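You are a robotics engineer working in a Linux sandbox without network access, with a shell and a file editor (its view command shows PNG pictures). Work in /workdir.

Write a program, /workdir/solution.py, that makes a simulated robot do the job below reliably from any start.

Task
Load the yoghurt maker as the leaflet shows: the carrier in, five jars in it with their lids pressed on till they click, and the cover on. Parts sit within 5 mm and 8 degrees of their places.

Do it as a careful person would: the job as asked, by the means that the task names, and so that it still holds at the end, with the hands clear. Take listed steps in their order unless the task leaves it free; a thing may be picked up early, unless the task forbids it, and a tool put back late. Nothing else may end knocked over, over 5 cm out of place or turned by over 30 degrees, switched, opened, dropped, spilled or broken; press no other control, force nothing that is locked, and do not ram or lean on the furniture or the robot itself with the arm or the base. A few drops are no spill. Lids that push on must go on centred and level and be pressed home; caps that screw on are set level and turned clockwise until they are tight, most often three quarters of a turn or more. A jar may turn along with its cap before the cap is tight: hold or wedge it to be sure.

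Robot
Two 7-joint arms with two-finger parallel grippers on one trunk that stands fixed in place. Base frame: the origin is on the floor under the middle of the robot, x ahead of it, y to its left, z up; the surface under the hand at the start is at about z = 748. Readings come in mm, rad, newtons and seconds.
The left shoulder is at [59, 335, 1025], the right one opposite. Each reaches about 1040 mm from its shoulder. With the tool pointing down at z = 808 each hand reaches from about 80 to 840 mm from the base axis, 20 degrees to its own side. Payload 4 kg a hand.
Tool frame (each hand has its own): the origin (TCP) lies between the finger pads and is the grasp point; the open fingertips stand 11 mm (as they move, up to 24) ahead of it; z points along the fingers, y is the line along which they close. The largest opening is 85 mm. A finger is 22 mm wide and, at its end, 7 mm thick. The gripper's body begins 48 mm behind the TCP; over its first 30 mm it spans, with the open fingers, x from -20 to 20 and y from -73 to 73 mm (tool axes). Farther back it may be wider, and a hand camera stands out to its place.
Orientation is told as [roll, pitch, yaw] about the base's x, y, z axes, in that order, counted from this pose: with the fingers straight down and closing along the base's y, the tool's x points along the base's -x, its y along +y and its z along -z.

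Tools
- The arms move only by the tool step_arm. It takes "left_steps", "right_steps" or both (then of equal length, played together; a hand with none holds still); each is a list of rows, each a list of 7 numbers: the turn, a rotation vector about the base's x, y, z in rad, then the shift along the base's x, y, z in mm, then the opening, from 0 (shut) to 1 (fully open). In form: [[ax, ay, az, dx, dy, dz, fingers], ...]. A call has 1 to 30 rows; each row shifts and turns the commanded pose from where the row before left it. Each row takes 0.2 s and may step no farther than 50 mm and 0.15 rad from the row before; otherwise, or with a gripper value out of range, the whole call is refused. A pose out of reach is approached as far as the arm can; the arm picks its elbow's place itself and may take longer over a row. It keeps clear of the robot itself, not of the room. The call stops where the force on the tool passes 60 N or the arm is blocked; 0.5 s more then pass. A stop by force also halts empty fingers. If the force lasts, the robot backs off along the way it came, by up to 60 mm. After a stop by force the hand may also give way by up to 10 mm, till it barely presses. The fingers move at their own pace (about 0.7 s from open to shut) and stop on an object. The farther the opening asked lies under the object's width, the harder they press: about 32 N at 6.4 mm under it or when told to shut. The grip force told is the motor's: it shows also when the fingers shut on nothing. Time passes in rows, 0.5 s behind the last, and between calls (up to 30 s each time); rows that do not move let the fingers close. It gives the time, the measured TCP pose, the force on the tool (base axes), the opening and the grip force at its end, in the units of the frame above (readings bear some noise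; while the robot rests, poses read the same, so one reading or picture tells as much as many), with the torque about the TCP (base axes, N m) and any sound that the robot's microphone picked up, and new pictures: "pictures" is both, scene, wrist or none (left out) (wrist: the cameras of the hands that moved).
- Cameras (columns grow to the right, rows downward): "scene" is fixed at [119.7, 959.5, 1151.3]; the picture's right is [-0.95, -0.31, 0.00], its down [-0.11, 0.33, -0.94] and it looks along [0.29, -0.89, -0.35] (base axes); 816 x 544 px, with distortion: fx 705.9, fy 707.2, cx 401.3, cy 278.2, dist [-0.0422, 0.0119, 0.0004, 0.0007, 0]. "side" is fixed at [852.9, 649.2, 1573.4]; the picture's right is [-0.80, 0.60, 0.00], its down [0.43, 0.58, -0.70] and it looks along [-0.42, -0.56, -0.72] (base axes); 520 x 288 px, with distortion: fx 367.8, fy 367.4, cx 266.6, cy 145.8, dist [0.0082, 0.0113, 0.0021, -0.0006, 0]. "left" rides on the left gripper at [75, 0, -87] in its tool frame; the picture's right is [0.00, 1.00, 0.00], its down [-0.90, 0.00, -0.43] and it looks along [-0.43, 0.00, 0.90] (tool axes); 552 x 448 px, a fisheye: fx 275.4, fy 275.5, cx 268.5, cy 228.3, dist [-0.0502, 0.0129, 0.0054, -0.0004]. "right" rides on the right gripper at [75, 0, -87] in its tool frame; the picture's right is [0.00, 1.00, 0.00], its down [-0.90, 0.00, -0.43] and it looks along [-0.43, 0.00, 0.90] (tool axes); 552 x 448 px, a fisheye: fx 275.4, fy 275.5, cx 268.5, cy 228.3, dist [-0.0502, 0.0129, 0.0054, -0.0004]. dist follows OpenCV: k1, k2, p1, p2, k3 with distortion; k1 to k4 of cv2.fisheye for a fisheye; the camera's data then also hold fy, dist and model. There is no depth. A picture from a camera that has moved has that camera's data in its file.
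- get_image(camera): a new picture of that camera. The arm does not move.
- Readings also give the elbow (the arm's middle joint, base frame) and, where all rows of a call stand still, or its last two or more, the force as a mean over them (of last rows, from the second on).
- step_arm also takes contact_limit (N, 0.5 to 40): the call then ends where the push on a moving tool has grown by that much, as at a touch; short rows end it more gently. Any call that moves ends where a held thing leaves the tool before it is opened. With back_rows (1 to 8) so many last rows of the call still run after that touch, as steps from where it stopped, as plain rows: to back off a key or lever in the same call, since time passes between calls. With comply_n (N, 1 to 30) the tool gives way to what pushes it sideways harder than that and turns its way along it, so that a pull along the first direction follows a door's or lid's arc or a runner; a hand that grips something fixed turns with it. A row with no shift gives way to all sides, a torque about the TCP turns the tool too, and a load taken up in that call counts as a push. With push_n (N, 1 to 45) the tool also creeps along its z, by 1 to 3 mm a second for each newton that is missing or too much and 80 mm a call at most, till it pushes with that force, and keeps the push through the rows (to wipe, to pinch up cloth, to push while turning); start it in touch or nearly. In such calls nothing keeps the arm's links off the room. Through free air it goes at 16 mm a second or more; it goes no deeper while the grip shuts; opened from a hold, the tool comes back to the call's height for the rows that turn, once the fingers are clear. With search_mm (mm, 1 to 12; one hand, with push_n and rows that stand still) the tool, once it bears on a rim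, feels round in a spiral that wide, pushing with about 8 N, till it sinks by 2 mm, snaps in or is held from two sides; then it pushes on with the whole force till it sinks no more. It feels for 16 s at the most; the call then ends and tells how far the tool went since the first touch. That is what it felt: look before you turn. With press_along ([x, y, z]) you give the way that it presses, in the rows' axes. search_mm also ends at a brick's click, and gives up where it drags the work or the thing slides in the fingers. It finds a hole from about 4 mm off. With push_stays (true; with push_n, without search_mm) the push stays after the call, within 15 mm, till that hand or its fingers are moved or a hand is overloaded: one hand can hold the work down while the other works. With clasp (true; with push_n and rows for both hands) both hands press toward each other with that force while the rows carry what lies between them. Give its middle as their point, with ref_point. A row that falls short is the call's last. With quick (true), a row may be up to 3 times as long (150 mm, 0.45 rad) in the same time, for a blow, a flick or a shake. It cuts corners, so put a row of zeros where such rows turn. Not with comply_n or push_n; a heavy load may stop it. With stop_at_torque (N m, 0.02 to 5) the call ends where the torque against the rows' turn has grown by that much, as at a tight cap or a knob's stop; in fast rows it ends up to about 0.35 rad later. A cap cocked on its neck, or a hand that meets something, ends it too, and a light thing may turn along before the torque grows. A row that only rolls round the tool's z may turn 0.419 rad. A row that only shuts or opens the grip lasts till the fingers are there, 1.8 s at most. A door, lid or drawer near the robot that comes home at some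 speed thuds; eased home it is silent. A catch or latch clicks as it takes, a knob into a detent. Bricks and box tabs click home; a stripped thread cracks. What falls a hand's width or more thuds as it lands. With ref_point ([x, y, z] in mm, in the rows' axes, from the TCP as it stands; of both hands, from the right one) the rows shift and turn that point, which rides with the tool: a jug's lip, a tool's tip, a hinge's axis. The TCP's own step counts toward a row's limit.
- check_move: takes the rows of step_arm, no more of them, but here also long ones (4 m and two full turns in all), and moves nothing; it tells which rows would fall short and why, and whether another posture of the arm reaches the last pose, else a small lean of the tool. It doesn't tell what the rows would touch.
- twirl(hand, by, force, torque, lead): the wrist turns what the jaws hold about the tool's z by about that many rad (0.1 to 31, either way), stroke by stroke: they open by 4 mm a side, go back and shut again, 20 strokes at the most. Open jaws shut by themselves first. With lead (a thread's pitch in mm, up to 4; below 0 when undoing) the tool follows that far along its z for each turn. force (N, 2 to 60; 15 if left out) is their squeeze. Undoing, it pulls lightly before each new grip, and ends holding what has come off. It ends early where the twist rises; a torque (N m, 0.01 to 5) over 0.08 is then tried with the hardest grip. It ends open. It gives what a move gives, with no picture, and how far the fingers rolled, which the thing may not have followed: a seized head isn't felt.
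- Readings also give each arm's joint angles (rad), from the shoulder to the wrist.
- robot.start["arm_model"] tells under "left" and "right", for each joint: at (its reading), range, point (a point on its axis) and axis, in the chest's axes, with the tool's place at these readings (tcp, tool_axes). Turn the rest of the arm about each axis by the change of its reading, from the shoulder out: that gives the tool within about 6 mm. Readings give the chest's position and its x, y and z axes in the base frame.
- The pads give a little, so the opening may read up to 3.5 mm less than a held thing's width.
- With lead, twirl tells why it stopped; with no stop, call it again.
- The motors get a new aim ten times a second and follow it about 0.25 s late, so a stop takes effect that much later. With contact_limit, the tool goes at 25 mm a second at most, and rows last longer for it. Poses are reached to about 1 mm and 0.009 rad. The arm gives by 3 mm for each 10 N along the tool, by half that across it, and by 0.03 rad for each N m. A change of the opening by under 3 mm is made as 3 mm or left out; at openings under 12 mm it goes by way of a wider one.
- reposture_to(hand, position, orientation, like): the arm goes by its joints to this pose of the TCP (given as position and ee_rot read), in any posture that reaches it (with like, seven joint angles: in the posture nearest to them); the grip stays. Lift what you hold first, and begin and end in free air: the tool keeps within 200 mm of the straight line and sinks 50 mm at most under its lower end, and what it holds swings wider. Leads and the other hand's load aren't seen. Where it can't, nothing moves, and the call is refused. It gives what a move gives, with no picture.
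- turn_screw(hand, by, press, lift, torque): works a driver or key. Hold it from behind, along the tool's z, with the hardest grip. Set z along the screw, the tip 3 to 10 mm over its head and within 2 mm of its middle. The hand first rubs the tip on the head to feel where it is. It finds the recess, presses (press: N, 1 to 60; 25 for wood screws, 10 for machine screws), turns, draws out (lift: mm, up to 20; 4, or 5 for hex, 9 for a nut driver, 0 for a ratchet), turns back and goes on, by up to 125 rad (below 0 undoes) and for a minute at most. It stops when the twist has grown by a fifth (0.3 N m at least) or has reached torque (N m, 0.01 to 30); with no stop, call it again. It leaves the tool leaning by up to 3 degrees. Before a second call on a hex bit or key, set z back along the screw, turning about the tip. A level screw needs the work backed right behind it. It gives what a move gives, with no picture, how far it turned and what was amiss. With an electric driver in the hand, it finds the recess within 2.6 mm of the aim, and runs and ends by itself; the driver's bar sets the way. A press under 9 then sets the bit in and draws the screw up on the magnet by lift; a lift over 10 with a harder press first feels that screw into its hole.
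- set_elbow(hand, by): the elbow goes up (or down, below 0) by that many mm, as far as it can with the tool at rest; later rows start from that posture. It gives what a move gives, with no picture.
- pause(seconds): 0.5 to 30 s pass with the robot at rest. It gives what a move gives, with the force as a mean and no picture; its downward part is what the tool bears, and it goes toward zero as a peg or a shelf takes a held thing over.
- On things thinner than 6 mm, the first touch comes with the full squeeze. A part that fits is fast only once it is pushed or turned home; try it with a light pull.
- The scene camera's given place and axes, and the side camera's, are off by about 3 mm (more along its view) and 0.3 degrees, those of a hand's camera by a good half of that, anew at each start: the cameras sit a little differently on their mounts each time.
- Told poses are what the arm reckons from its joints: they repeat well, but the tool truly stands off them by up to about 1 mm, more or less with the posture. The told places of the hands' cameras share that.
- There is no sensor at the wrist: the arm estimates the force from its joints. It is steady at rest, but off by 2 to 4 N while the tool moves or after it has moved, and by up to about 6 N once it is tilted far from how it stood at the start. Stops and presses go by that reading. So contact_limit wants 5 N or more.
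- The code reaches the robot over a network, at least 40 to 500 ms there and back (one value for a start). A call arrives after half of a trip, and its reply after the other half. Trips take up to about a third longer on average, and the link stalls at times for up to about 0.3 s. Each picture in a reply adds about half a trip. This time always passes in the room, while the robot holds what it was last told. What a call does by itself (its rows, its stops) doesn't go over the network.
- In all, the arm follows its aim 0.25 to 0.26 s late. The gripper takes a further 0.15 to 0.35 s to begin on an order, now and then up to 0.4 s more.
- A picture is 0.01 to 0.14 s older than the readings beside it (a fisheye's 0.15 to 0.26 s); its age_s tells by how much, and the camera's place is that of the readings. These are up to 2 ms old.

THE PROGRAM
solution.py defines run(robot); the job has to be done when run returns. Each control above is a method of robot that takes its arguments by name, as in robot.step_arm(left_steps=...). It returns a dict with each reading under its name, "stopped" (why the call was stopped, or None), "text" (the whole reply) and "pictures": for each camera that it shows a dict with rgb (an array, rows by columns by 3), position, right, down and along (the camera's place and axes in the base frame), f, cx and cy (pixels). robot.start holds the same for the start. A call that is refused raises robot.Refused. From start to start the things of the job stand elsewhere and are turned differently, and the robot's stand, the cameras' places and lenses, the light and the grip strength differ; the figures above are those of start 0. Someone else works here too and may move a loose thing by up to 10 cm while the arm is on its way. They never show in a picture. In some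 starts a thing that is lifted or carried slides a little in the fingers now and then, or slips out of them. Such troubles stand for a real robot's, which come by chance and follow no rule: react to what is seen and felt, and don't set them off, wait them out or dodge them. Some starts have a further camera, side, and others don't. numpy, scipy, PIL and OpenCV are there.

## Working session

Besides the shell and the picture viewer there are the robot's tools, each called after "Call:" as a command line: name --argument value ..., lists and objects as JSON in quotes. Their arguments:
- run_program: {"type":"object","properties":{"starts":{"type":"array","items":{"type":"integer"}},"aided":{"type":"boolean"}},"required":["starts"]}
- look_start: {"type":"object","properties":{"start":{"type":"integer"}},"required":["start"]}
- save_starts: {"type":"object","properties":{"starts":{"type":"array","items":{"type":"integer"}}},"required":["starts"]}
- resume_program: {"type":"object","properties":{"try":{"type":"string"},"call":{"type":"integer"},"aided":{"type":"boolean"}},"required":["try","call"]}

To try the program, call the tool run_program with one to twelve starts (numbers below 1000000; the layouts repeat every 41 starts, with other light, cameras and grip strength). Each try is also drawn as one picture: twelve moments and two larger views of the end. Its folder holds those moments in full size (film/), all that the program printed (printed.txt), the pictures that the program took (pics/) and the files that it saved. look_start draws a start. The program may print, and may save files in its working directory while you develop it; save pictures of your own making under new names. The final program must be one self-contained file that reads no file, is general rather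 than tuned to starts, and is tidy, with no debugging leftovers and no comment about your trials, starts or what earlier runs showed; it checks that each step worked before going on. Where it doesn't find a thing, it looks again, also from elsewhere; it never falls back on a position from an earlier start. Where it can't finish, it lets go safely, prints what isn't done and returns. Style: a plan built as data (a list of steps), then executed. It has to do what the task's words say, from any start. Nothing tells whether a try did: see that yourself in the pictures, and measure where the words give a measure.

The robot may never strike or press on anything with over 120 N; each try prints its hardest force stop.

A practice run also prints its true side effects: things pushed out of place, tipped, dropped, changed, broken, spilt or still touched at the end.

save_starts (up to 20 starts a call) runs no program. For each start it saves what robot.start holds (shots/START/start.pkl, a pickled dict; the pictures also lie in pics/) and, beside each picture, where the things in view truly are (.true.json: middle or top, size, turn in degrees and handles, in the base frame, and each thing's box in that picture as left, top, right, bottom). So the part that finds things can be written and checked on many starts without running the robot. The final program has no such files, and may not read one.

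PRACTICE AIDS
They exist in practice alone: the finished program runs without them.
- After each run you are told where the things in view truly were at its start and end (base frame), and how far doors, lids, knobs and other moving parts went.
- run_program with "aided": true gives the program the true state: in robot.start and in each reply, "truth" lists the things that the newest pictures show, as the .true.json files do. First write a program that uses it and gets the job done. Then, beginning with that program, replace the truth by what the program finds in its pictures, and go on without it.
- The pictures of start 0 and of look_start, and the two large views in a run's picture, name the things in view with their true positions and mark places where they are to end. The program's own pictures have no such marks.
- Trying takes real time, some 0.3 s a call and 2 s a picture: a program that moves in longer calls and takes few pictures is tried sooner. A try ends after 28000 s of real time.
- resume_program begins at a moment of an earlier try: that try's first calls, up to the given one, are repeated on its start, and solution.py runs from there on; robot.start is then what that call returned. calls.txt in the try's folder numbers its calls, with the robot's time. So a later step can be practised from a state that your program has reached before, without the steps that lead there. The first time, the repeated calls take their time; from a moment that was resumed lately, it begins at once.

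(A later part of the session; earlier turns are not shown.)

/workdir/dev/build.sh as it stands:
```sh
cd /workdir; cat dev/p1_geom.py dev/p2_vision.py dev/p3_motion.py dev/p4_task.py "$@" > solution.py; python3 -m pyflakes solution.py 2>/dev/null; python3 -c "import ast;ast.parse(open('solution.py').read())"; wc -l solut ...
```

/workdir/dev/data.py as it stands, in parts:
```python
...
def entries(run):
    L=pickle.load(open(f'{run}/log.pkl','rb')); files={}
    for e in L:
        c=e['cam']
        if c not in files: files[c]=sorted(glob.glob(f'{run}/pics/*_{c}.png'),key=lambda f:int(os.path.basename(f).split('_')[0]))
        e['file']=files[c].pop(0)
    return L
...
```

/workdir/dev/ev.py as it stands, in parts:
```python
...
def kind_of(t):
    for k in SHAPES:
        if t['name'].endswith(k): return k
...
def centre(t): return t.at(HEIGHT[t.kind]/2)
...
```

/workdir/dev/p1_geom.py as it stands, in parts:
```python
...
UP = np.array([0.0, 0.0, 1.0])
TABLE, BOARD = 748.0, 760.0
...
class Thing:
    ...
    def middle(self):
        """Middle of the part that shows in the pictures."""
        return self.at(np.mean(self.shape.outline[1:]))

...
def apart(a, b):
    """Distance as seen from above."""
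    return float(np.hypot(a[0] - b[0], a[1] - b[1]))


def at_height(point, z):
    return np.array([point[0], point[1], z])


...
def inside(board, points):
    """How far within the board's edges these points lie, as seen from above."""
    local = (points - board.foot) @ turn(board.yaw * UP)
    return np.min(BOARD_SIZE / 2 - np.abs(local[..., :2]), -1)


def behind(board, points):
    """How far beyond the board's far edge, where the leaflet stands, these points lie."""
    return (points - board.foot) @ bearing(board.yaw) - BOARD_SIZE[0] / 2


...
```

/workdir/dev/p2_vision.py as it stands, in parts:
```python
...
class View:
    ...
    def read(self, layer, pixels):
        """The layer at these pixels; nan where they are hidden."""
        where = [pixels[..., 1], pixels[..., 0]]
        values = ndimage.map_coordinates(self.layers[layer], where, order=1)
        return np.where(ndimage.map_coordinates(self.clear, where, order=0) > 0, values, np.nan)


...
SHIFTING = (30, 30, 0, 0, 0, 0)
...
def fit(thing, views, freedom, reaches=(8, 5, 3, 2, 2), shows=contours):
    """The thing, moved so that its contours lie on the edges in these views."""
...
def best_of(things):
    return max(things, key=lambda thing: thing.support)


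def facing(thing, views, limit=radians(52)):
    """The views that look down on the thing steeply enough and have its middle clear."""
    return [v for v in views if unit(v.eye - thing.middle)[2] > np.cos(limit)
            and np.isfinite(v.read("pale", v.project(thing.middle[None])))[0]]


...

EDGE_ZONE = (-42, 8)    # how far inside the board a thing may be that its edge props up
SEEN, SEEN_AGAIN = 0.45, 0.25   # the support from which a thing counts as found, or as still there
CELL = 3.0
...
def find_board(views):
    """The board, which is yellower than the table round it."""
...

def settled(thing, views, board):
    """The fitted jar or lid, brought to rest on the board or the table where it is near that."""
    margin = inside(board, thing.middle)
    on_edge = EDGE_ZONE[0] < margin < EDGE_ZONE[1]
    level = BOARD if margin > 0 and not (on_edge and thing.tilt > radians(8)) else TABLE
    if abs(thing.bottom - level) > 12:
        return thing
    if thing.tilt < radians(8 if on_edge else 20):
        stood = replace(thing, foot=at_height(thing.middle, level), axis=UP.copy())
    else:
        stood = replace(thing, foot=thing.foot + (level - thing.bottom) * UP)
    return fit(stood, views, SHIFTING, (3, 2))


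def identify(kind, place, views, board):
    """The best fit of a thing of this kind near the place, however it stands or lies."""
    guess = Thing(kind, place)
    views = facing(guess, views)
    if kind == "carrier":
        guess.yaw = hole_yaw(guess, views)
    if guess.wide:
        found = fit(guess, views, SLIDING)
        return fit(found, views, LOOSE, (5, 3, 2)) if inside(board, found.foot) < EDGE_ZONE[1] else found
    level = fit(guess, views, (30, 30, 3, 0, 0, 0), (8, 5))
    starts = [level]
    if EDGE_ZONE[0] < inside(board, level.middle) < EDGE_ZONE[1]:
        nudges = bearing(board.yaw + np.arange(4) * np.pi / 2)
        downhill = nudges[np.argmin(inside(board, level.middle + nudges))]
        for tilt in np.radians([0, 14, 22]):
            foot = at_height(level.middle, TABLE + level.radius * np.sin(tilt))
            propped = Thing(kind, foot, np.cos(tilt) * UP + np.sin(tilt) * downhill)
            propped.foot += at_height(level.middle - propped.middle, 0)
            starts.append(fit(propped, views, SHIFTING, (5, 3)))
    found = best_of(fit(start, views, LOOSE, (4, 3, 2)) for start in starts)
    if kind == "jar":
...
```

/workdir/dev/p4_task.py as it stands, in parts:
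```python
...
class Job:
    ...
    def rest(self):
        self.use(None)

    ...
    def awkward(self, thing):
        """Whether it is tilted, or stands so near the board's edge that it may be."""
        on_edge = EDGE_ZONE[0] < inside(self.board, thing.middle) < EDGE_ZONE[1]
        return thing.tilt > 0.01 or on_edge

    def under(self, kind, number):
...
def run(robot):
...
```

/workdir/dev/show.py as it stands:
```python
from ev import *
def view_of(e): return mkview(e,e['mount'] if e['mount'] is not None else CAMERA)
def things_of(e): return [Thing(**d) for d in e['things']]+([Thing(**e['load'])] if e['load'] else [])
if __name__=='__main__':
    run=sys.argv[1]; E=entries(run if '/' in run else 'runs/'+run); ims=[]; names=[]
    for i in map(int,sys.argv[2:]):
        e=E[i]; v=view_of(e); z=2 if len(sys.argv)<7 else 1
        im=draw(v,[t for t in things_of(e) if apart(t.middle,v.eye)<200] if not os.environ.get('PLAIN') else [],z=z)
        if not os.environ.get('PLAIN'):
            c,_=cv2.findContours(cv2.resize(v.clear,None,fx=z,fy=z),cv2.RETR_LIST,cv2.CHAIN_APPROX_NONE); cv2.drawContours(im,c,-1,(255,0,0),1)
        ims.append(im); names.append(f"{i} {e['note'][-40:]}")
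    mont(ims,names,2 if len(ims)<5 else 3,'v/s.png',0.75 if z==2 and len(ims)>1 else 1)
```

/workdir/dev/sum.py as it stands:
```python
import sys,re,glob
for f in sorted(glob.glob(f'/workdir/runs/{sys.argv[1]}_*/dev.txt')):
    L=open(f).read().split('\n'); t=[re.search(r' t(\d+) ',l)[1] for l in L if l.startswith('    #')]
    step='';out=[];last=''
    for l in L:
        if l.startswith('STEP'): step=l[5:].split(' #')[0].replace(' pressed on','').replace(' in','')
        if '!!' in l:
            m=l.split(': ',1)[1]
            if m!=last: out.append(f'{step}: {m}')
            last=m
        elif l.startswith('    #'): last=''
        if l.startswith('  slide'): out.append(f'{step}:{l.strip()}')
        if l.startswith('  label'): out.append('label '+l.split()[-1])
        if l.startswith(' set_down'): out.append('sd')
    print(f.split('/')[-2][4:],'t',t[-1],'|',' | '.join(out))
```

Call:
run_program --starts '[3,12,13,14,15,16,17,18,19,20,21,40]' --aided true

```text
start 3: the program ran to its end; ended at 827 s after 461 calls; force stops 0; side effects: none; picture: runs/012_start3/film.png
truly, at the start (base frame, mm): yoghurt maker base middle [670.0, 11.0, 789.0], turned 89.0 degrees; jar carrier middle [645.0, -215.0, 785.0], turned -90.0 degrees; yoghurt jar middle [494.0, 502.0, 782.0], turned 64.0 degrees; yoghurt jar middle [429.0, 355.0, 794.0], turned 35.0 degrees; yoghurt jar middle [520.0, 367.0, 794.0], turned 98.0 degrees; yoghurt jar middle [443.0, 170.0, 794.0], turned -173.0 degrees; yoghurt jar middle [664.0, 211.0, 794.0], turned 7.0 degrees; maker cover middle [683.0, 382.0, 801.0], turned -4.0 degrees; yoghurt lid middle [483.0, 254.0, 767.0], turned 13.0 degrees; yoghurt lid middle [468.0, -85.0, 767.0], turned -90.0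 degrees; yoghurt lid middle [567.0, -388.0, 765.0], turned -167.0 degrees; yoghurt lid middle [436.0, -415.0, 755.0], turned 175.0 degrees; yoghurt lid middle [459.0, -279.0, 767.0], turned -150.0 degrees; bamboo board middle [590.0, 40.0, 754.0], turned -90.0 degrees
truly, at the end (base frame, mm): yoghurt maker base middle [670.0, 11.0, 789.0], turned 89.0 degrees; jar carrier middle [671.0, 11.0, 827.0], turned -56.0 degrees; yoghurt jar middle [622.0, 49.0, 816.0], turned -10.0 degrees; yoghurt jar middle [621.0, -25.0, 816.0], turned 10.0 degrees; yoghurt jar middle [688.0, -49.0, 816.0], turned 139.0 degrees; yoghurt jar middle [692.0, 71.0, 816.0], turned 75.0 degrees; yoghurt jar middle [732.0, 7.0, 816.0], turned 2.0 degrees; maker cover middle [669.0, 11.0, 851.0], turned -30.0 degrees; yoghurt lid middle [692.0, 71.0, 848.0], turned 36.0 degrees; yoghurt lid middle [688.0, -49.0, 848.0], turned -79.0 degrees; yoghurt lid middle [621.0, -25.0, 848.0], turned 164.0 degrees; yoghurt lid middle [622.0, 49.0, 849.0], turned -16.0 degrees; yoghurt lid middle [732.0, 7.0, 848.0], turned -43.0 degrees

start 12: the program ran to its end; ended at 770 s after 392 calls; force stops 0; side effects: none; picture: runs/012_start12/film.png
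truly, at the start (base frame, mm): yoghurt maker base middle [640.0, -10.0, 789.0], turned -90.0 degrees; jar carrier middle [676.0, -339.0, 785.0], turned -178.0 degrees; yoghurt jar middle [418.0, 449.0, 782.0], turned -121.0 degrees; yoghurt jar middle [468.0, 279.0, 794.0], turned -90.0 degrees; yoghurt jar middle [446.0, 202.0, 794.0], turned 57.0 degrees; yoghurt jar middle [468.0, 113.0, 794.0], turned -90.0 degrees; yoghurt jar middle [468.0, 30.0, 794.0], turned -90.0 degrees; maker cover middle [647.0, 287.0, 801.0], turned 13.0 degrees; yoghurt lid middle [468.0, -52.0, 767.0], turned -90.0 degrees; yoghurt lid middle [479.0, -205.0, 767.0], turned 149.0 degrees; yoghurt lid middle [475.0, -469.0, 755.0], turned -99.0 degrees; yoghurt lid middle [447.0, -309.0, 767.0], turned 173.0 degrees; yoghurt lid middle [468.0, -384.0, 767.0], turned -90.0 degrees; bamboo board middle [590.0, -10.0, 754.0], turned -90.0 degrees
truly, at the end (base frame, mm): yoghurt maker base middle [640.0, -10.0, 789.0], turned -90.0 degrees; jar carrier middle [640.0, -8.0, 827.0], turned -162.0 degrees; yoghurt jar middle [578.0, -8.0, 816.0], turned 95.0 degrees; yoghurt jar middle [621.0, -65.0, 816.0], turned -92.0 degrees; yoghurt jar middle [691.0, -44.0, 816.0], turned -49.0 degrees; yoghurt jar middle [690.0, 28.0, 816.0], turned -124.0 degrees; yoghurt jar middle [621.0, 53.0, 816.0], turned -111.0 degrees; maker cover middle [640.0, -9.0, 851.0], turned -25.0 degrees; yoghurt lid middle [621.0, -65.0, 848.0], turned -70.0 degrees; yoghurt lid middle [690.0, 28.0, 848.0], turned 172.0 degrees; yoghurt lid middle [578.0, -8.0, 848.0], turned -27.0 degrees; yoghurt lid middle [691.0, -44.0, 848.0], turned 171.0 degrees; yoghurt lid middle [621.0, 53.0, 848.0], turned -31.0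 degrees

start 13: the program ran to its end; ended at 787 s after 365 calls; force stops 0; side effects: none; picture: runs/012_start13/film.png
truly, at the start (base frame, mm): yoghurt maker base middle [599.0, 92.0, 789.0], turned -91.0 degrees; jar carrier middle [601.0, -163.0, 785.0], turned -91.0 degrees; yoghurt jar middle [433.0, 393.0, 794.0], turned -106.0 degrees; yoghurt jar middle [510.0, 575.0, 774.0], turned -175.0 degrees; yoghurt jar middle [406.0, 311.0, 794.0], turned 166.0 degrees; yoghurt jar middle [390.0, 233.0, 794.0], turned 9.0 degrees; yoghurt jar middle [427.0, 134.0, 794.0], turned -91.0 degrees; maker cover middle [602.0, 357.0, 801.0], turned -91.0 degrees; yoghurt lid middle [426.0, 52.0, 767.0], turned -91.0 degrees; yoghurt lid middle [402.0, -74.0, 767.0], turned -87.0 degrees; yoghurt lid middle [541.0, -307.0, 767.0], turned 99.0 degrees; yoghurt lid middle [411.0, -372.0, 755.0], turned -150.0 degrees; yoghurt lid middle [452.0, -256.0, 767.0], turned 116.0 degrees; bamboo board middle [549.0, 92.0, 754.0], turned -91.0 degrees
truly, at the end (base frame, mm): yoghurt maker base middle [599.0, 92.0, 789.0], turned -91.0 degrees; jar carrier middle [599.0, 92.0, 827.0], turned -90.0 degrees; yoghurt jar middle [648.0, 56.0, 816.0], turned 147.0 degrees; yoghurt jar middle [538.0, 92.0, 816.0], turned 126.0 degrees; yoghurt jar middle [581.0, 151.0, 816.0], turned 47.0 degrees; yoghurt jar middle [581.0, 33.0, 816.0], turned -51.0 degrees; yoghurt jar middle [651.0, 128.0, 816.0], turned -79.0 degrees; maker cover middle [599.0, 92.0, 851.0], turned -116.0 degrees; yoghurt lid middle [581.0, 33.0, 849.0], turned -91.0 degrees; yoghurt lid middle [651.0, 128.0, 848.0], turned -4.0 degrees; yoghurt lid middle [581.0, 151.0,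 849.0], turned 87.0 degrees; yoghurt lid middle [538.0, 92.0, 848.0], turned 6.0 degrees; yoghurt lid middle [648.0, 56.0, 848.0], turned 92.0 degrees

start 14: the program ran to its end; ended at 980 s after 484 calls; force stops 0; side effects: none; picture: runs/012_start14/film.png
truly, at the start (base frame, mm): yoghurt maker base middle [592.0, 85.0, 789.0], turned -89.0 degrees; jar carrier middle [603.0, -170.0, 785.0], turned -89.0 degrees; yoghurt jar middle [413.0, 527.0, 788.0], turned 60.0 degrees; yoghurt jar middle [414.0, 370.0, 794.0], turned -89.0 degrees; yoghurt jar middle [416.0, 287.0, 794.0], turned -89.0 degrees; yoghurt jar middle [418.0, 204.0, 794.0], turned -89.0 degrees; yoghurt jar middle [419.0, 121.0, 794.0], turned -89.0 degrees; maker cover middle [596.0, 328.0, 801.0], turned -5.0 degrees; yoghurt lid middle [421.0, 39.0, 767.0], turned -89.0 degrees; yoghurt lid middle [380.0, -44.0, 767.0], turned 48.0 degrees; yoghurt lid middle [451.0, -132.0, 767.0], turned 110.0 degrees; yoghurt lid middle [427.0, -210.0, 767.0], turned -89.0 degrees; yoghurt lid middle [408.0, -314.0, 767.0], turned -13.0 degrees; bamboo board middle [542.0, 84.0, 754.0], turned -89.0 degrees
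truly, at the end (base frame, mm): yoghurt maker base middle [592.0, 85.0, 789.0], turned -89.0 degrees; jar carrier middle [592.0, 84.0, 827.0], turned -87.0 degrees; yoghurt jar middle [530.0, 80.0, 816.0], turned -58.0 degrees; yoghurt jar middle [640.0, 122.0, 816.0], turned -96.0 degrees; yoghurt jar middle [571.0, 142.0, 816.0], turned -90.0 degrees; yoghurt jar middle [576.0, 25.0, 816.0], turned -26.0 degrees; yoghurt jar middle [645.0, 50.0, 816.0], turned -48.0 degrees; maker cover middle [592.0, 86.0, 851.0], turned -27.0 degrees; yoghurt lid middle [576.0, 25.0, 848.0], turned -86.0 degrees; yoghurt lid middle [530.0, 80.0, 848.0], turned 62.0 degrees; yoghurt lid middle [645.0, 50.0, 849.0], turned 137.0 degrees; yoghurt lid middle [640.0, 122.0, 848.0], turned -86.0 degrees; yoghurt lid middle [571.0, 142.0, 848.0], turned -69.0 degrees
jar 3 in: the jar is not where it was
jar 4 in: it slipped out of the fingers
jar 5 in: it slipped out of the fingers

start 15: the program ran to its end; ended at 692 s after 341 calls; force stops 0; side effects: none; picture: runs/012_start15/film.png
truly, at the start (base frame, mm): yoghurt maker base middle [739.0, 38.0, 789.0], turned -92.0 degrees; jar carrier middle [708.0, -242.0, 785.0], turned 91.0 degrees; yoghurt jar middle [553.0, 419.0, 794.0], turned 9.0 degrees; yoghurt jar middle [574.0, 331.0, 794.0], turned -92.0 degrees; yoghurt jar middle [572.0, 248.0, 794.0], turned -92.0 degrees; yoghurt jar middle [570.0, 165.0, 794.0], turned -92.0 degrees; yoghurt jar middle [530.0, 77.0, 794.0], turned 168.0 degrees; maker cover middle [749.0, 346.0, 801.0], turned -97.0 degrees; yoghurt lid middle [566.0, 1.0, 767.0], turned -92.0 degrees; yoghurt lid middle [563.0, -82.0, 767.0], turned -92.0 degrees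; yoghurt lid middle [561.0, -165.0, 767.0], turned -92.0 degrees; yoghurt lid middle [549.0, -245.0, 767.0], turned 115.0 degrees; yoghurt lid middle [557.0, -331.0, 767.0], turned -92.0 degrees; bamboo board middle [689.0, 39.0, 754.0], turned -92.0 degrees
truly, at the end (base frame, mm): yoghurt maker base middle [739.0, 38.0, 789.0], turned -92.0 degrees; jar carrier middle [739.0, 38.0, 827.0], turned 124.0 degrees; yoghurt jar middle [722.0, 96.0, 816.0], turned -43.0 degrees; yoghurt jar middle [787.0, -1.0, 816.0], turned -106.0 degrees; yoghurt jar middle [678.0, 39.0, 816.0], turned -47.0 degrees; yoghurt jar middle [719.0, -20.0, 816.0], turned -80.0 degrees; yoghurt jar middle [790.0, 73.0, 816.0], turned 164.0 degrees; maker cover middle [738.0, 38.0, 851.0], turned -123.0 degrees; yoghurt lid middle [678.0, 39.0, 848.0], turned -140.0 degrees; yoghurt lid middle [719.0, -20.0, 848.0], turned -80.0 degrees; yoghurt lid middle [722.0, 96.0, 848.0], turned -33.0 degrees; yoghurt lid middle [790.0, 73.0, 848.0], turned 151.0 degrees; yoghurt lid middle [787.0, -1.0, 848.0], turned 3.0 degrees

start 16: the program ran to its end; ended at 848 s after 430 calls; force stops 0; side effects: none; picture: runs/012_start16/film.png
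truly, at the start (base frame, mm): yoghurt maker base middle [736.0, 109.0, 789.0], turned -175.0 degrees; jar carrier middle [740.0, -121.0, 785.0], turned -92.0 degrees; yoghurt jar middle [670.0, 552.0, 794.0], turned 96.0 degrees; yoghurt jar middle [582.0, 429.0, 794.0], turned -92.0 degrees; yoghurt jar middle [547.0, 353.0, 794.0], turned 163.0 degrees; yoghurt jar middle [576.0, 263.0, 794.0], turned -92.0 degrees; yoghurt jar middle [537.0, 191.0, 794.0], turned -101.0 degrees; maker cover middle [753.0, 399.0, 801.0], turned -92.0 degrees; yoghurt lid middle [570.0, 98.0, 767.0], turned -92.0 degrees; yoghurt lid middle [567.0, 15.0, 767.0], turned -92.0 degrees; yoghurt lid middle [520.0, -77.0, 767.0], turned 12.0 degrees; yoghurt lid middle [595.0, -187.0, 767.0], turned 86.0 degrees; yoghurt lid middle [589.0, -262.0, 767.0], turned -12.0 degrees; bamboo board middle [694.0, 136.0, 754.0], turned -92.0 degrees
truly, at the end (base frame, mm): yoghurt maker base middle [736.0, 109.0, 789.0], turned -175.0 degrees; jar carrier middle [734.0, 109.0, 827.0], turned -104.0 degrees; yoghurt jar middle [674.0, 125.0, 816.0], turned 58.0 degrees; yoghurt jar middle [730.0, 171.0, 816.0], turned -114.0 degrees; yoghurt jar middle [773.0, 60.0, 816.0], turned 124.0 degrees; yoghurt jar middle [700.0, 57.0, 816.0], turned -94.0 degrees; yoghurt jar middle [790.0, 132.0, 816.0], turned -102.0 degrees; maker cover middle [735.0, 109.0, 851.0], turned -108.0 degrees; yoghurt lid middle [700.0, 57.0, 848.0], turned -80.0 degrees; yoghurt lid middle [790.0, 132.0, 848.0], turned -81.0 degrees; yoghurt lid middle [674.0, 125.0, 848.0], turned -50.0 degrees; yoghurt lid middle [773.0, 60.0, 848.0], turned 72.0 degrees; yoghurt lid middle [730.0, 171.0, 848.0], turned -38.0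 degrees
jar 3 in: the jar is not where it was

start 17: the program ran to its end; ended at 827 s after 426 calls; force stops 0; side effects: none; picture: runs/012_start17/film.png
truly, at the start (base frame, mm): yoghurt maker base middle [741.0, -98.0, 789.0], turned -90.0 degrees; jar carrier middle [746.0, -353.0, 785.0], turned -90.0 degrees; yoghurt jar middle [517.0, 349.0, 787.0], turned 115.0 degrees; yoghurt jar middle [654.0, 388.0, 774.0], turned -1.0 degrees; yoghurt jar middle [569.0, 108.0, 794.0], turned -90.0 degrees; yoghurt jar middle [569.0, 25.0, 794.0], turned -90.0 degrees; yoghurt jar middle [569.0, -58.0, 794.0], turned -90.0 degrees; maker cover middle [741.0, 167.0, 801.0], turned -90.0 degrees; yoghurt lid middle [569.0, -140.0, 767.0], turned -90.0 degrees; yoghurt lid middle [569.0, -223.0, 767.0], turned -90.0 degrees; yoghurt lid middle [569.0, -306.0, 767.0], turned -90.0 degrees; yoghurt lid middle [589.0, -431.0, 767.0], turned -72.0 degrees; yoghurt lid middle [612.0, -532.0, 764.0], turned 17.0 degrees; bamboo board middle [691.0, -98.0, 754.0], turned -90.0 degrees
truly, at the end (base frame, mm): yoghurt maker base middle [741.0, -98.0, 789.0], turned -90.0 degrees; jar carrier middle [740.0, -97.0, 827.0], turned -87.0 degrees; yoghurt jar middle [718.0, -38.0, 816.0], turned -28.0 degrees; yoghurt jar middle [677.0, -100.0, 816.0], turned -27.0 degrees; yoghurt jar middle [786.0, -57.0, 816.0], turned -138.0 degrees; yoghurt jar middle [724.0, -158.0, 816.0], turned -64.0 degrees; yoghurt jar middle [790.0, -132.0, 816.0], turned -81.0 degrees; maker cover middle [740.0, -99.0, 851.0], turned -114.0 degrees; yoghurt lid middle [718.0, -38.0, 848.0], turned -114.0 degrees; yoghurt lid middle [786.0, -57.0, 848.0], turned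 -64.0 degrees; yoghurt lid middle [790.0, -132.0, 848.0], turned -66.0 degrees; yoghurt lid middle [724.0, -158.0, 848.0], turned 36.0 degrees; yoghurt lid middle [677.0, -100.0, 848.0], turned 140.0 degrees

start 18: the program ran to its end; ended at 792 s after 399 calls; force stops 0; side effects: none; picture: runs/012_start18/film.png
truly, at the start (base frame, mm): yoghurt maker base middle [708.0, 133.0, 789.0], turned -86.0 degrees; jar carrier middle [718.0, -293.0, 785.0], turned -59.0 degrees; yoghurt jar middle [506.0, 552.0, 782.0], turned -96.0 degrees; yoghurt jar middle [520.0, 358.0, 794.0], turned -89.0 degrees; yoghurt jar middle [522.0, 275.0, 794.0], turned -89.0 degrees; yoghurt jar middle [524.0, 192.0, 794.0], turned -89.0 degrees; yoghurt jar middle [526.0, 109.0, 794.0], turned -89.0 degrees; maker cover middle [706.0, 402.0, 801.0], turned -98.0 degrees; yoghurt lid middle [744.0, -97.0, 767.0], turned -131.0 degrees; yoghurt lid middle [530.0, -56.0, 767.0], turned -89.0 degrees; yoghurt lid middle [532.0, -139.0, 767.0], turned -89.0 degrees; yoghurt lid middle [488.0, 21.0, 767.0], turned 6.0 degrees; yoghurt lid middle [509.0, -323.0, 767.0], turned -162.0 degrees; bamboo board middle [649.0, 72.0, 754.0], turned -89.0 degrees
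truly, at the end (base frame, mm): yoghurt maker base middle [708.0, 133.0, 789.0], turned -86.0 degrees; jar carrier middle [708.0, 134.0, 827.0], turned -14.0 degrees; yoghurt jar middle [683.0, 193.0, 816.0], turned -155.0 degrees; yoghurt jar middle [754.0, 174.0, 816.0], turned -99.0 degrees; yoghurt jar middle [644.0, 129.0, 816.0], turned -34.0 degrees; yoghurt jar middle [692.0, 74.0, 816.0], turned -71.0 degrees; yoghurt jar middle [760.0, 101.0, 816.0], turned -48.0 degrees; maker cover middle [707.0, 133.0, 851.0], turned -120.0 degrees; yoghurt lid middle [754.0, 174.0, 848.0], turned -151.0 degrees; yoghurt lid middle [760.0, 101.0, 848.0], turned -84.0 degrees; yoghurt lid middle [692.0, 74.0, 848.0], turned -13.0 degrees; yoghurt lid middle [644.0, 129.0, 848.0], turned -44.0 degrees; yoghurt lid middle [683.0, 193.0, 848.0], turned -135.0 degrees
lid 4 pressed on: it slipped out of the fingers

start 19: the program ran to its end; ended at 1123 s after 620 calls; force stops 0; side effects: none; picture: runs/012_start19/film.png
truly, at the start (base frame, mm): yoghurt maker base middle [745.0, 136.0, 789.0], turned -90.0 degrees; jar carrier middle [749.0, -119.0, 785.0], turned -90.0 degrees; yoghurt jar middle [558.0, 618.0, 774.0], turned -179.0 degrees; yoghurt jar middle [574.0, 426.0, 794.0], turned -90.0 degrees; yoghurt jar middle [538.0, 351.0, 794.0], turned 113.0 degrees; yoghurt jar middle [533.0, 272.0, 794.0], turned -178.0 degrees; yoghurt jar middle [573.0, 177.0, 794.0], turned -90.0 degrees; maker cover middle [746.0, 401.0, 801.0], turned -90.0 degrees; yoghurt lid middle [573.0, 95.0, 767.0], turned -90.0 degrees; yoghurt lid middle [526.0, -69.0, 767.0], turned 172.0 degrees; yoghurt lid middle [526.0, -321.0, 755.0], turned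 113.0 degrees; yoghurt lid middle [597.0, -201.0, 767.0], turned -29.0 degrees; yoghurt lid middle [613.0, -313.0, 755.0], turned 75.0 degrees; bamboo board middle [695.0, 136.0, 754.0], turned -90.0 degrees
truly, at the end (base frame, mm): yoghurt maker base middle [745.0, 136.0, 789.0], turned -90.0 degrees; jar carrier middle [746.0, 135.0, 827.0], turned -89.0 degrees; yoghurt jar middle [684.0, 135.0, 816.0], turned 151.0 degrees; yoghurt jar middle [796.0, 174.0, 816.0], turned -171.0 degrees; yoghurt jar middle [727.0, 75.0, 816.0], turned 103.0 degrees; yoghurt jar middle [726.0, 195.0, 816.0], turned 75.0 degrees; yoghurt jar middle [797.0, 102.0, 816.0], turned -77.0 degrees; maker cover middle [745.0, 136.0, 851.0], turned -113.0 degrees; yoghurt lid middle [796.0, 174.0, 848.0], turned -136.0 degrees; yoghurt lid middle [684.0, 135.0, 848.0], turned -150.0 degrees; yoghurt lid middle [727.0, 75.0, 848.0], turned -123.0 degrees; yoghurt lid middle [797.0, 102.0, 848.0], turned -16.0 degrees; yoghurt lid middle [726.0, 195.0, 848.0], turned 52.0 degrees
lid 3 pressed on: the lid is not where it was
lid 4 pressed on: the lid is not where it was
lid 4 pressed on: the lid is not where it was
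lid 4 pressed on: the lid is not where it was
lid 4 pressed on: the lid is not where it was
lid 4 pressed on: the lid is not where it was

start 20: the program ran to its end; ended at 884 s after 456 calls; force stops 0; side effects: none; picture: runs/012_start20/film.png
truly, at the start (base frame, mm): yoghurt maker base middle [631.0, -28.0, 789.0], turned -89.0 degrees; jar carrier middle [637.0, -250.0, 785.0], turned -90.0 degrees; yoghurt jar middle [532.0, 454.0, 787.0], turned -167.0 degrees; yoghurt jar middle [437.0, 319.0, 794.0], turned 75.0 degrees; yoghurt jar middle [421.0, 208.0, 794.0], turned -78.0 degrees; yoghurt jar middle [460.0, 128.0, 794.0], turned -90.0 degrees; yoghurt jar middle [419.0, 57.0, 794.0], turned -6.0 degrees; maker cover middle [631.0, 270.0, 801.0], turned -90.0 degrees; yoghurt lid middle [457.0, -218.0, 767.0], turned 175.0 degrees; yoghurt lid middle [460.0, -120.0, 767.0], turned -90.0 degrees; yoghurt lid middle [460.0, -409.0, 767.0], turned -62.0 degrees; yoghurt lid middle [586.0, -393.0, 767.0], turned -179.0 degrees; yoghurt lid middle [449.0, -304.0, 767.0], turned 46.0 degrees; bamboo board middle [582.0, 5.0, 754.0], turned -90.0 degrees
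truly, at the end (base frame, mm): yoghurt maker base middle [631.0, -28.0, 789.0], turned -89.0 degrees; jar carrier middle [632.0, -27.0, 827.0], turned -88.0 degrees; yoghurt jar middle [568.0, -30.0, 816.0], turned 75.0 degrees; yoghurt jar middle [614.0, -88.0, 816.0], turned 149.0 degrees; yoghurt jar middle [681.0, 9.0, 816.0], turned -85.0 degrees; yoghurt jar middle [681.0, -62.0, 816.0], turned -161.0 degrees; yoghurt jar middle [611.0, 30.0, 816.0], turned -16.0 degrees; maker cover middle [631.0, -27.0, 851.0], turned -114.0 degrees; yoghurt lid middle [681.0, -62.0, 848.0], turned 174.0 degrees; yoghurt lid middle [611.0, 30.0, 848.0], turned -100.0 degrees; yoghurt lid middle [568.0, -30.0, 848.0], turned -12.0 degrees; yoghurt lid middle [614.0, -88.0, 848.0], turned -137.0 degrees; yoghurt lid middle [681.0, 9.0, 848.0], turned 74.0 degrees
cover on: it slipped out of the fingers

start 21: the program ran to its end; ended at 839 s after 397 calls; force stops 0; side effects: none; picture: runs/012_start21/film.png
truly, at the start (base frame, mm): yoghurt maker base middle [583.0, 90.0, 789.0], turned -90.0 degrees; jar carrier middle [593.0, -204.0, 785.0], turned 9.0 degrees; yoghurt jar middle [431.0, 495.0, 794.0], turned 94.0 degrees; yoghurt jar middle [411.0, 378.0, 794.0], turned -90.0 degrees; yoghurt jar middle [411.0, 295.0, 794.0], turned -90.0 degrees; yoghurt jar middle [411.0, 212.0, 794.0], turned -90.0 degrees; yoghurt jar middle [411.0, 129.0, 794.0], turned -90.0 degrees; maker cover middle [583.0, 355.0, 801.0], turned -90.0 degrees; yoghurt lid middle [412.0, 47.0, 767.0], turned -90.0 degrees; yoghurt lid middle [380.0, -43.0, 767.0], turned 82.0 degrees; yoghurt lid middle [412.0, -119.0, 767.0], turned -90.0 degrees; yoghurt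 lid middle [437.0, -202.0, 767.0], turned -88.0 degrees; yoghurt lid middle [413.0, -344.0, 764.0], turned -19.0 degrees; bamboo board middle [533.0, 90.0, 754.0], turned -90.0 degrees
truly, at the end (base frame, mm): yoghurt maker base middle [583.0, 90.0, 789.0], turned -90.0 degrees; jar carrier middle [584.0, 89.0, 827.0], turned 55.0 degrees; yoghurt jar middle [635.0, 52.0, 816.0], turned 81.0 degrees; yoghurt jar middle [634.0, 124.0, 816.0], turned -104.0 degrees; yoghurt jar middle [522.0, 86.0, 816.0], turned -19.0 degrees; yoghurt jar middle [564.0, 147.0, 816.0], turned -77.0 degrees; yoghurt jar middle [566.0, 31.0, 816.0], turned -78.0 degrees; maker cover middle [583.0, 90.0, 851.0], turned -112.0 degrees; yoghurt lid middle [564.0, 147.0, 848.0], turned -134.0 degrees; yoghurt lid middle [634.0, 124.0, 848.0], turned 59.0 degrees; yoghurt lid middle [567.0, 31.0, 849.0], turned -4.0 degrees; yoghurt lid middle [635.0, 52.0, 848.0], turned -63.0 degrees; yoghurt lid middle [522.0, 86.0, 849.0], turned 20.0 degrees
lid 4 pressed on: the lid is not where it was

start 40: the program ran to its end; ended at 768 s after 373 calls; force stops 0; side effects: none; picture: runs/012_start40/film.png
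truly, at the start (base frame, mm): yoghurt maker base middle [613.0, 3.0, 789.0], turned 179.0 degrees; jar carrier middle [594.0, -247.0, 785.0], turned -90.0 degrees; yoghurt jar middle [431.0, 510.0, 782.0], turned -34.0 degrees; yoghurt jar middle [422.0, 380.0, 794.0], turned 84.0 degrees; yoghurt jar middle [370.0, 205.0, 794.0], turned -162.0 degrees; yoghurt jar middle [381.0, 129.0, 794.0], turned 7.0 degrees; yoghurt jar middle [415.0, 47.0, 794.0], turned -90.0 degrees; maker cover middle [586.0, 273.0, 801.0], turned -90.0 degrees; yoghurt lid middle [416.0, -35.0, 767.0], turned -90.0 degrees; yoghurt lid middle [416.0, -118.0, 767.0], turned -90.0 degrees; yoghurt lid middle [387.0, -279.0, 767.0], turned 16.0 degrees; yoghurt lid middle [386.0, -454.0, 755.0], turned -148.0 degrees; yoghurt lid middle [512.0, -403.0, 767.0], turned -49.0 degrees; bamboo board middle [537.0, 8.0, 754.0], turned -90.0 degrees
truly, at the end (base frame, mm): yoghurt maker base middle [613.0, 3.0, 789.0], turned 179.0 degrees; jar carrier middle [613.0, 3.0, 827.0], turned -36.0 degrees; yoghurt jar middle [650.0, -46.0, 816.0], turned -78.0 degrees; yoghurt jar middle [577.0, -48.0, 816.0], turned -176.0 degrees; yoghurt jar middle [555.0, 23.0, 816.0], turned 142.0 degrees; yoghurt jar middle [671.0, 22.0, 816.0], turned -32.0 degrees; yoghurt jar middle [613.0, 65.0, 816.0], turned -170.0 degrees; maker cover middle [613.0, 3.0, 851.0], turned -108.0 degrees; yoghurt lid middle [650.0, -46.0, 848.0], turned -121.0 degrees; yoghurt lid middle [613.0, 65.0, 848.0], turned -49.0 degrees; yoghurt lid middle [555.0, 23.0, 848.0], turned -2.0 degrees; yoghurt lid middle [577.0, -48.0, 848.0], turned 133.0 degrees; yoghurt lid middle [671.0, 22.0, 848.0], turned 5.0 degrees
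```

```bash
cd /workdir && python3 dev/sum.py 012; grep -v "^    #" runs/012_start19/dev.txt | sed -n '/STEP lid 3/,/STEP lid 5/p' | grep -v "stock jar\|stock c\|stock base\|free_hands\|recover\| load$" | cut -c1-130 | head -70
```

```text
start12 t 770 | label 0.0 | sd | sd
start13 t 787 | label 1.0 | sd
start14 t 980 | label 2.0 | jar 3: the jar is not where it was | jar 4: it slipped out of the fingers | sd | jar 5: it slipped out of the fingers | sd
start15 t 692 | label 1.0
start16 t 848 | label -1.0 | jar 3: the jar is not where it was | sd | sd
start17 t 827 | label 0.0 | sd | sd | sd
start18 t 792 | label 0.0 | lid 4: it slipped out of the fingers | sd
start19 t 1123 | label 1.0 | sd | sd | lid 3: the lid is not where it was | lid 4: the lid is not where it was | lid 4: the lid is not where it was | lid 4: the lid is not where it was | lid 4: the lid is not where it was | lid 4: the lid is not where it was | sd | sd
start20 t 884 | label 1.0 | sd | sd | lid 1:slide 3.8 | sd | cover on: it slipped out of the fingers
start21 t 839 | label 1.0 | lid 4: the lid is not where it was | sd
start3 t 827 | label 0.0 | sd | sd | sd | sd
start40 t 768 | label 0.0 | sd
STEP lid 3 pressed on #276
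  examined lid [0.00 0.00 1.00] err [-1.0 -1.5 0.5] tilt 0/0
 take lid right lean 18 take 36 give 12 merit 14.5 from [525 -322 748] to [575 -224 760]
  fit confirm<take lid pic61 s0.49 moved [-1.1 1.5 0.0] err [-2.1 0.0 0.5] tilt 0/0
  fit confirm<take lid pic62 s0.00 moved [1.4 -0.5 0.0] err [-87.8 -8.4 0.5] tilt 0/0
  !! take: the lid is not where it was
  stock lid [570 -405 748] s0.70 err [0.1 -1.0 0.5] tilt 0/0
  stock lid [528 -70 760] s0.68 err [2.1 -0.7 0.5] tilt 0/0
  stock lid [612 -315 748] s0.64 err [-0.9 -2.4 0.5] tilt 0/0
  stock lid [799 102 841] s0.00 err [1.9 0.2 0.5] tilt 0/0
  stock lid [796 175 841] s0.00 err [-0.0 -0.1 -0.5] tilt 0/0
STEP lid 3 pressed on #316
  fit confirm<load jar pic71 s0.88 moved [-0.3 -0.3 0.0] err [-0.8 -1.7 0.0] tilt 0/0
 take lid right lean 38 take -49 give 73 merit 13.6 from [570 -405 748] to [728 74 841]
  fit confirm<take lid pic72 s0.72 moved [-0.4 1.5 0.0] err [-0.3 0.6 0.5] tilt 0/0
  fit confirm<take lid pic73 s0.64 moved [-0.7 -0.3 0.0] err [-1.0 0.3 0.5] tilt 0/0
 seat
  let go at [728.8 75.0 840.1]
 press
STEP lid 4 pressed on #346
  !! examine: the lid is not where it was
  stock lid [528 -70 760] s0.71 err [1.8 -0.8 0.5] tilt 0/0
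  stock lid [612 -316 748] s0.67 err [-0.9 -2.7 0.5] tilt 0/0
  stock lid [799 102 841] s0.00 err [1.9 0.2 0.5] tilt 0/0
  stock lid [796 175 841] s0.00 err [-0.0 -0.1 0.5] tilt 0/0
  stock lid [728 74 841] s0.00 err [1.2 0.3 0.5] tilt 0/0
STEP lid 4 pressed on #374
  !! examine: the lid is not where it was
  stock lid [528 -70 760] s0.73 err [1.6 -0.7 0.5] tilt 0/0
  stock lid [613 -315 748] s0.67 err [-0.5 -2.4 0.5] tilt 0/0
  stock lid [799 102 841] s0.00 err [1.9 0.2 0.5] tilt 0/0
  stock lid [796 175 841] s0.00 err [-0.0 0.9 0.5] tilt 0/0
  stock lid [728 74 841] s0.00 err [1.2 0.3 0.5] tilt 0/0
STEP lid 4 pressed on #401
  !! examine: the lid is not where it was
  stock lid [528 -70 760] s0.74 err [1.6 -0.7 0.5] tilt 0/0
  stock lid [612 -316 748] s0.68 err [-0.8 -2.5 0.5] tilt 0/0
  stock lid [799 102 841] s0.00 err [1.9 0.2 0.5] tilt 0/0
  stock lid [796 175 841] s0.00 err [-0.0 0.9 0.5] tilt 0/0
  stock lid [728 74 841] s0.00 err [1.2 0.3 0.5] tilt 0/0
STEP lid 4 pressed on #428
  !! examine: the lid is not where it was
  stock lid [528 -70 760] s0.73 err [1.9 -0.5 0.5] tilt 0/0
  stock lid [612 -315 748] s0.67 err [-0.8 -2.3 0.5] tilt 0/0
  stock lid [799 102 841] s0.00 err [1.9 0.2 0.5] tilt 0/0
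  stock lid [796 175 841] s0.00 err [-0.0 0.9 0.5] tilt 0/0
  stock lid [728 74 841] s0.00 err [1.2 0.3 0.5] tilt 0/0
STEP lid 4 pressed on #455
  !! examine: the lid is not where it was
  stock lid [612 -315 748] s0.72 err [-0.5 -2.4 0.5] tilt 0/0
  stock lid [528 -70 760] s0.69 err [1.7 -1.0 0.5] tilt 0/0
  stock lid [799 102 841] s0.00 err [1.9 0.2 0.5] tilt 0/0
  stock lid [796 175 841] s0.00 err [-0.0 0.9 0.5] tilt 0/0
  stock lid [728 74 841] s0.00 err [1.2 0.3 0.5] tilt 0/0
STEP lid 4 pressed on #482
  examined lid [0.00 0.00 1.00] err [-0.6 -1.1 0.5] tilt 0/0
 take lid right lean 18 take 72 give 72 merit 11.1 from [612 -314 748] to [615 -224 760]
  fit confirm<take lid pic139 s0.57 moved [-0.3 0.5 0.0] err [-1.0 -0.6 0.5] tilt 0/0
  fit confirm<take lid pic140 s0.64 moved [0.0 -0.5 0.0] err [-0.9 -1.2 0.5] tilt 0/0
 set_down
  let go at [615.4 -223.5 760.1]
  fit confirm<load jar pic141 s0.64 moved [-0.8 0.5 0.0] err [0.9 0.7 0.0] tilt 0/0
 take lid left lean 38 take -36 give -59 merit 9.7 from [615 -224 760] to [727 195 841]
  fit confirm<take lid pic142 s0.70 moved [1.3 0.7 0.0] err [1.7 -0.9 0.5] tilt 0/0
  fit confirm<take lid pic143 s0.65 moved [-0.6 0.4 0.0] err [1.1 -0.4 0.5] tilt 0/0
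 seat
  let go at [727.6 194.1 841.3]
 press
STEP lid 5 pressed on #537
```

```bash
cd /workdir && cat > dev/t13.py <<'E'
from show import *
E=entries('runs/'+sys.argv[1])
idx=[i for i,e in enumerate(E) if 'examine' in e['note']]
groups=[]
for i in idx:
    if groups and groups[-1][-1]==i-1: groups[-1].append(i)
    else: groups.append([i])
for g in groups:
    S=[e for e in E[:g[0]] if 'scan' in e['note']][-8:]
    b=find_board([view_of(e) for e in S])
    V=[view_of(E[i]) for i in g]; mid=np.mean([v.eye for v in V],0)
    th=min([t for t in things_of(E[g[0]]) if not t.wide],key=lambda t:apart(t.middle,mid))
    r=identify(th.kind,at_height(th.middle,BOARD),V,b)
    print(g,th.kind,th.foot.round(),[E[i]['cam'][0] for i in g],len(facing(th,V)),'->',r.foot.round(1),round(np.degrees(r.tilt)),round(r.support,2),[round(fit(r,[v],SHIFTING).support,2) for v in V])
E
python3 dev/t13.py 012_start19
```

```text
[29, 30, 31, 32] jar [534. 271. 760.] ['l', 'l', 'l', 'l'] 4 -> [533.4 272.4 760. ] 0 0.57 [np.float64(0.66), np.float64(0.63), np.float64(0.61), np.float64(0.48)]
[39, 40, 41, 42] jar [560. 584. 775.] ['l', 'l', 'l', 'l'] 4 -> [560.6 583.7 775. ] 90 0.51 [np.float64(0.61), np.float64(0.48), np.float64(0.58), np.float64(0.53)]
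[57, 58, 59, 60] lid [ 526. -323.  748.] ['l', 'r', 'r', 'r'] 4 -> [ 525.  -322.5  748. ] 0 0.62 [np.float64(0.74), np.float64(0.63), np.float64(0.68), np.float64(0.75)]
[75, 76, 77, 78] lid [528. -70. 760.] ['r', 'r', 'r', 'r'] 4 -> [527.  -70.9 748. ] 0 0.19 [np.float64(0.46), np.float64(0.47), np.float64(0.46), np.float64(0.43)]
[87, 88, 89, 90] lid [528. -70. 760.] ['r', 'r', 'r', 'r'] 4 -> [526.  -70.4 748. ] 0 0.19 [np.float64(0.39), np.float64(0.46), np.float64(0.47), np.float64(0.44)]
[99, 100, 101, 102] lid [528. -70. 760.] ['r', 'r', 'r', 'r'] 4 -> [527.1 -70.6 748. ] 0 0.18 [np.float64(0.49), np.float64(0.46), np.float64(0.49), np.float64(0.44)]
[111, 112, 113, 114] lid [528. -70. 760.] ['r', 'r', 'r', 'r'] 4 -> [526.4 -71.  748. ] 0 0.18 [np.float64(0.47), np.float64(0.45), np.float64(0.48), np.float64(0.43)]
[123, 124, 125, 126] lid [528. -70. 760.] ['r', 'r', 'r', 'r'] 4 -> [526.3 -70.8 748. ] 0 0.17 [np.float64(0.48), np.float64(0.46), np.float64(0.48), np.float64(0.43)]
[135, 136, 137, 138] lid [ 612. -315.  748.] ['r', 'r', 'r', 'r'] 4 -> [ 612.4 -314.1  748. ] 0 0.73 [np.float64(0.67), np.float64(0.75), np.float64(0.66), np.float64(0.75)]
[145, 146, 147, 148] lid [528. -70. 760.] ['l', 'l', 'l', 'l'] 4 -> [526.6 -69.5 760. ] 0 0.8 [np.float64(0.78), np.float64(0.73), np.float64(0.82), np.float64(0.8)]
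```

```bash
cd /workdir && python3 - <<'E'
v='dev/p2_vision.py'; s=open(v).read()
a=s.index('def settled('); b=s.index('def identify(')
s=s[:a]+'''def settled(thing, views, board):
    """The fitted jar or lid, brought to rest on the board or the table where it is near that."""
    margin = inside(board, thing.middle)
    levels = [level for level, may_be in ((BOARD, margin > -8), (TABLE, margin < 8)) if may_be]
    rests = []
    if thing.tilt < radians(20):
        rests += [Thing(thing.kind, at_height(thing.middle, level)) for level in levels]
    if thing.tilt > radians(8 if on_edge(thing, board) else 20):
        rests += [replace(thing, foot=thing.foot + (level - thing.bottom) * UP)
                  for level in (levels if thing.lying else levels[-1:])]
    near = [rest for rest in rests if abs(rest.middle[2] - thing.middle[2]) < 12]
    return best_of([fit(rest, views, SHIFTING, (3, 2)) for rest in near] or [thing])


'''+s[b:]
s=s.replace('''    if EDGE_ZONE[0] < inside(board, level.middle) < EDGE_ZONE[1]:
''','''    if on_edge(level, board):
''')
s=s.replace('''if inside(board, found.foot) < EDGE_ZONE[1] else found''','''if on_edge(found, board) else found''')
s=s.replace('''EDGE_ZONE = (-42, 8)    # how far inside the board a thing may be that its edge props up
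''','')
open(v,'w').write(s)
g='dev/p1_geom.py'; s=open(g).read()
s=s.replace('''def behind(board''','''def on_edge(thing, board):
    """Whether the thing is so near the board's edge that this may prop it up."""
    return -thing.radius - 15 < inside(board, thing.middle) < 8


def behind(board''')
open(g,'w').write(s)
t='dev/p4_task.py'; s=open(t).read()
s=s.replace('''        on_edge = EDGE_ZONE[0] < inside(self.board, thing.middle) < EDGE_ZONE[1]
        return thing.tilt > 0.01 or on_edge
''','''        return thing.tilt > 0.01 or on_edge(thing, self.board)
''')
open(t,'w').write(s)
E
cat > dev/t13.py <<'E'
from show import *
import glob
from multiprocessing import Pool
def one(run):
  E=entries(run); out=[]
  idx=[i for i,e in enumerate(E) if 'examine' in e['note']]
  groups=[]
  for i in idx:
    if groups and groups[-1][-1]==i-1 and len(groups[-1])<4: groups[-1].append(i)
    else: groups.append([i])
  for g in groups:
    S=[e for e in E[:g[0]] if 'scan' in e['note']][-8:]
    b=find_board([view_of(e) for e in S])
    V=[view_of(E[i]) for i in g]; mid=np.mean([v.eye for v in V],0)
    th=min([t for t in things_of(E[g[0]]) if not t.wide and (t.tilt>.01 or on_edge(t,b))],key=lambda t:apart(t.middle,mid))
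    r=identify(th.kind,at_height(th.middle,BOARD),V,b)
    T=[t for i in g for t in E[i]['truth'] if kind_of(t)==th.kind]
    t=min(T,key=lambda t:apart(t['centre'],r.middle))
    out.append((run[5:],g[0],th.kind,round(inside(b,r.middle)),round(np.degrees(r.tilt)),t['tilt'],round(r.support,2),*(centre(r)-t['centre']).round(1)))
  return out
if __name__=='__main__':
  R=sum(Pool(2).map(one,sorted(glob.glob(sys.argv[1]))),[])
  print(len(R),'support pct',np.percentile([r[6] for r in R],[0,10,50]))
  for r in R:
    if r[6]<.55 or abs(r[4]-r[5])>3 or max(map(abs,r[7:]))>2.2: print(*r)
E
time python3 dev/t13.py 'runs/01[012]_*'; cat dev/t1.py
```

```text
from ev import *
for s in (44,50,57,58,60,70,76,77,78,80,81):
    E=entries(f'runs/008_start{s}'); m=mounts(E); E=[e for e in E if e['note']=='survey']; V=[mkview(e,m[e['cam']]) for e in E]; T=truths(E); t0=time.time()
    B=find_board(V); tb=[t for e in E for t in e['truth'] if 'board' in t['name']][0]
    print('--',s,'board',np.round(B.foot-tb['centre'])[:2],round(np.degrees(B.yaw)-tb['yaw']-90,1),round(B.support,2),end=' ')
    others=[]
    for k in ('base','carrier','cover','jar','lid'):
        out=[]; F=find(k,8 if k in('jar','lid') else 2,V,B,others); others+=F[:5 if k in('jar','lid') else 1]
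        for f in F:
            t=min([t for t in T if kind_of(t)==k],key=lambda t:np.linalg.norm(centre(f)-t['centre'])); d=centre(f)-t['centre']
            if np.linalg.norm(d)<25:
                out.append(f"[{f.support:.2f} {d[0]:.0f},{d[1]:.0f},{d[2]:.0f}"+(f" t{np.degrees(f.tilt):.0f}/{t['tilt']} az{np.degrees(azimuth(f.axis)):.0f}" if f.tilt>1e-3 or t['tilt'] else '')+']')
                if k=='base':
                    y=label_yaw(f,V); out.append('label %s'%(None if y is None else round(np.degrees(wrap(y-radians(t['yaw']-90))),1)))
            else: out.append(f"X{f.support:.2f}{np.round(f.foot)}")
        print(k,' '.join(out),end='\n    ' if k in('cover','jar') else ' ')
    print('t',round(time.time()-t0,1))multiprocessing.pool.RemoteTraceback: 
"""
Traceback (most recent call last):
  File "/workdir/dev/t13.py", line 15, in one
    th=min([t for t in things_of(E[g[0]]) if not t.wide and (t.tilt>.01 or on_edge(t,b))],key=lambda t:apart(t.middle,mid))
ValueError: min() iterable argument is empty
"""

The above exception was the direct cause of the following exception:

Traceback (most recent call last):
  File "/workdir/dev/t13.py", line 22, in <module>
    R=sum(Pool(2).map(one,sorted(glob.glob(sys.argv[1]))),[])
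          ~~~~~~~~~~~^^^^^^^^^^^^^^^^^^^^^^^^^^^^^^^^^^^^
ValueError: min() iterable argument is empty

real	0m20.058s
user	0m35.094s
sys	0m2.430s
```

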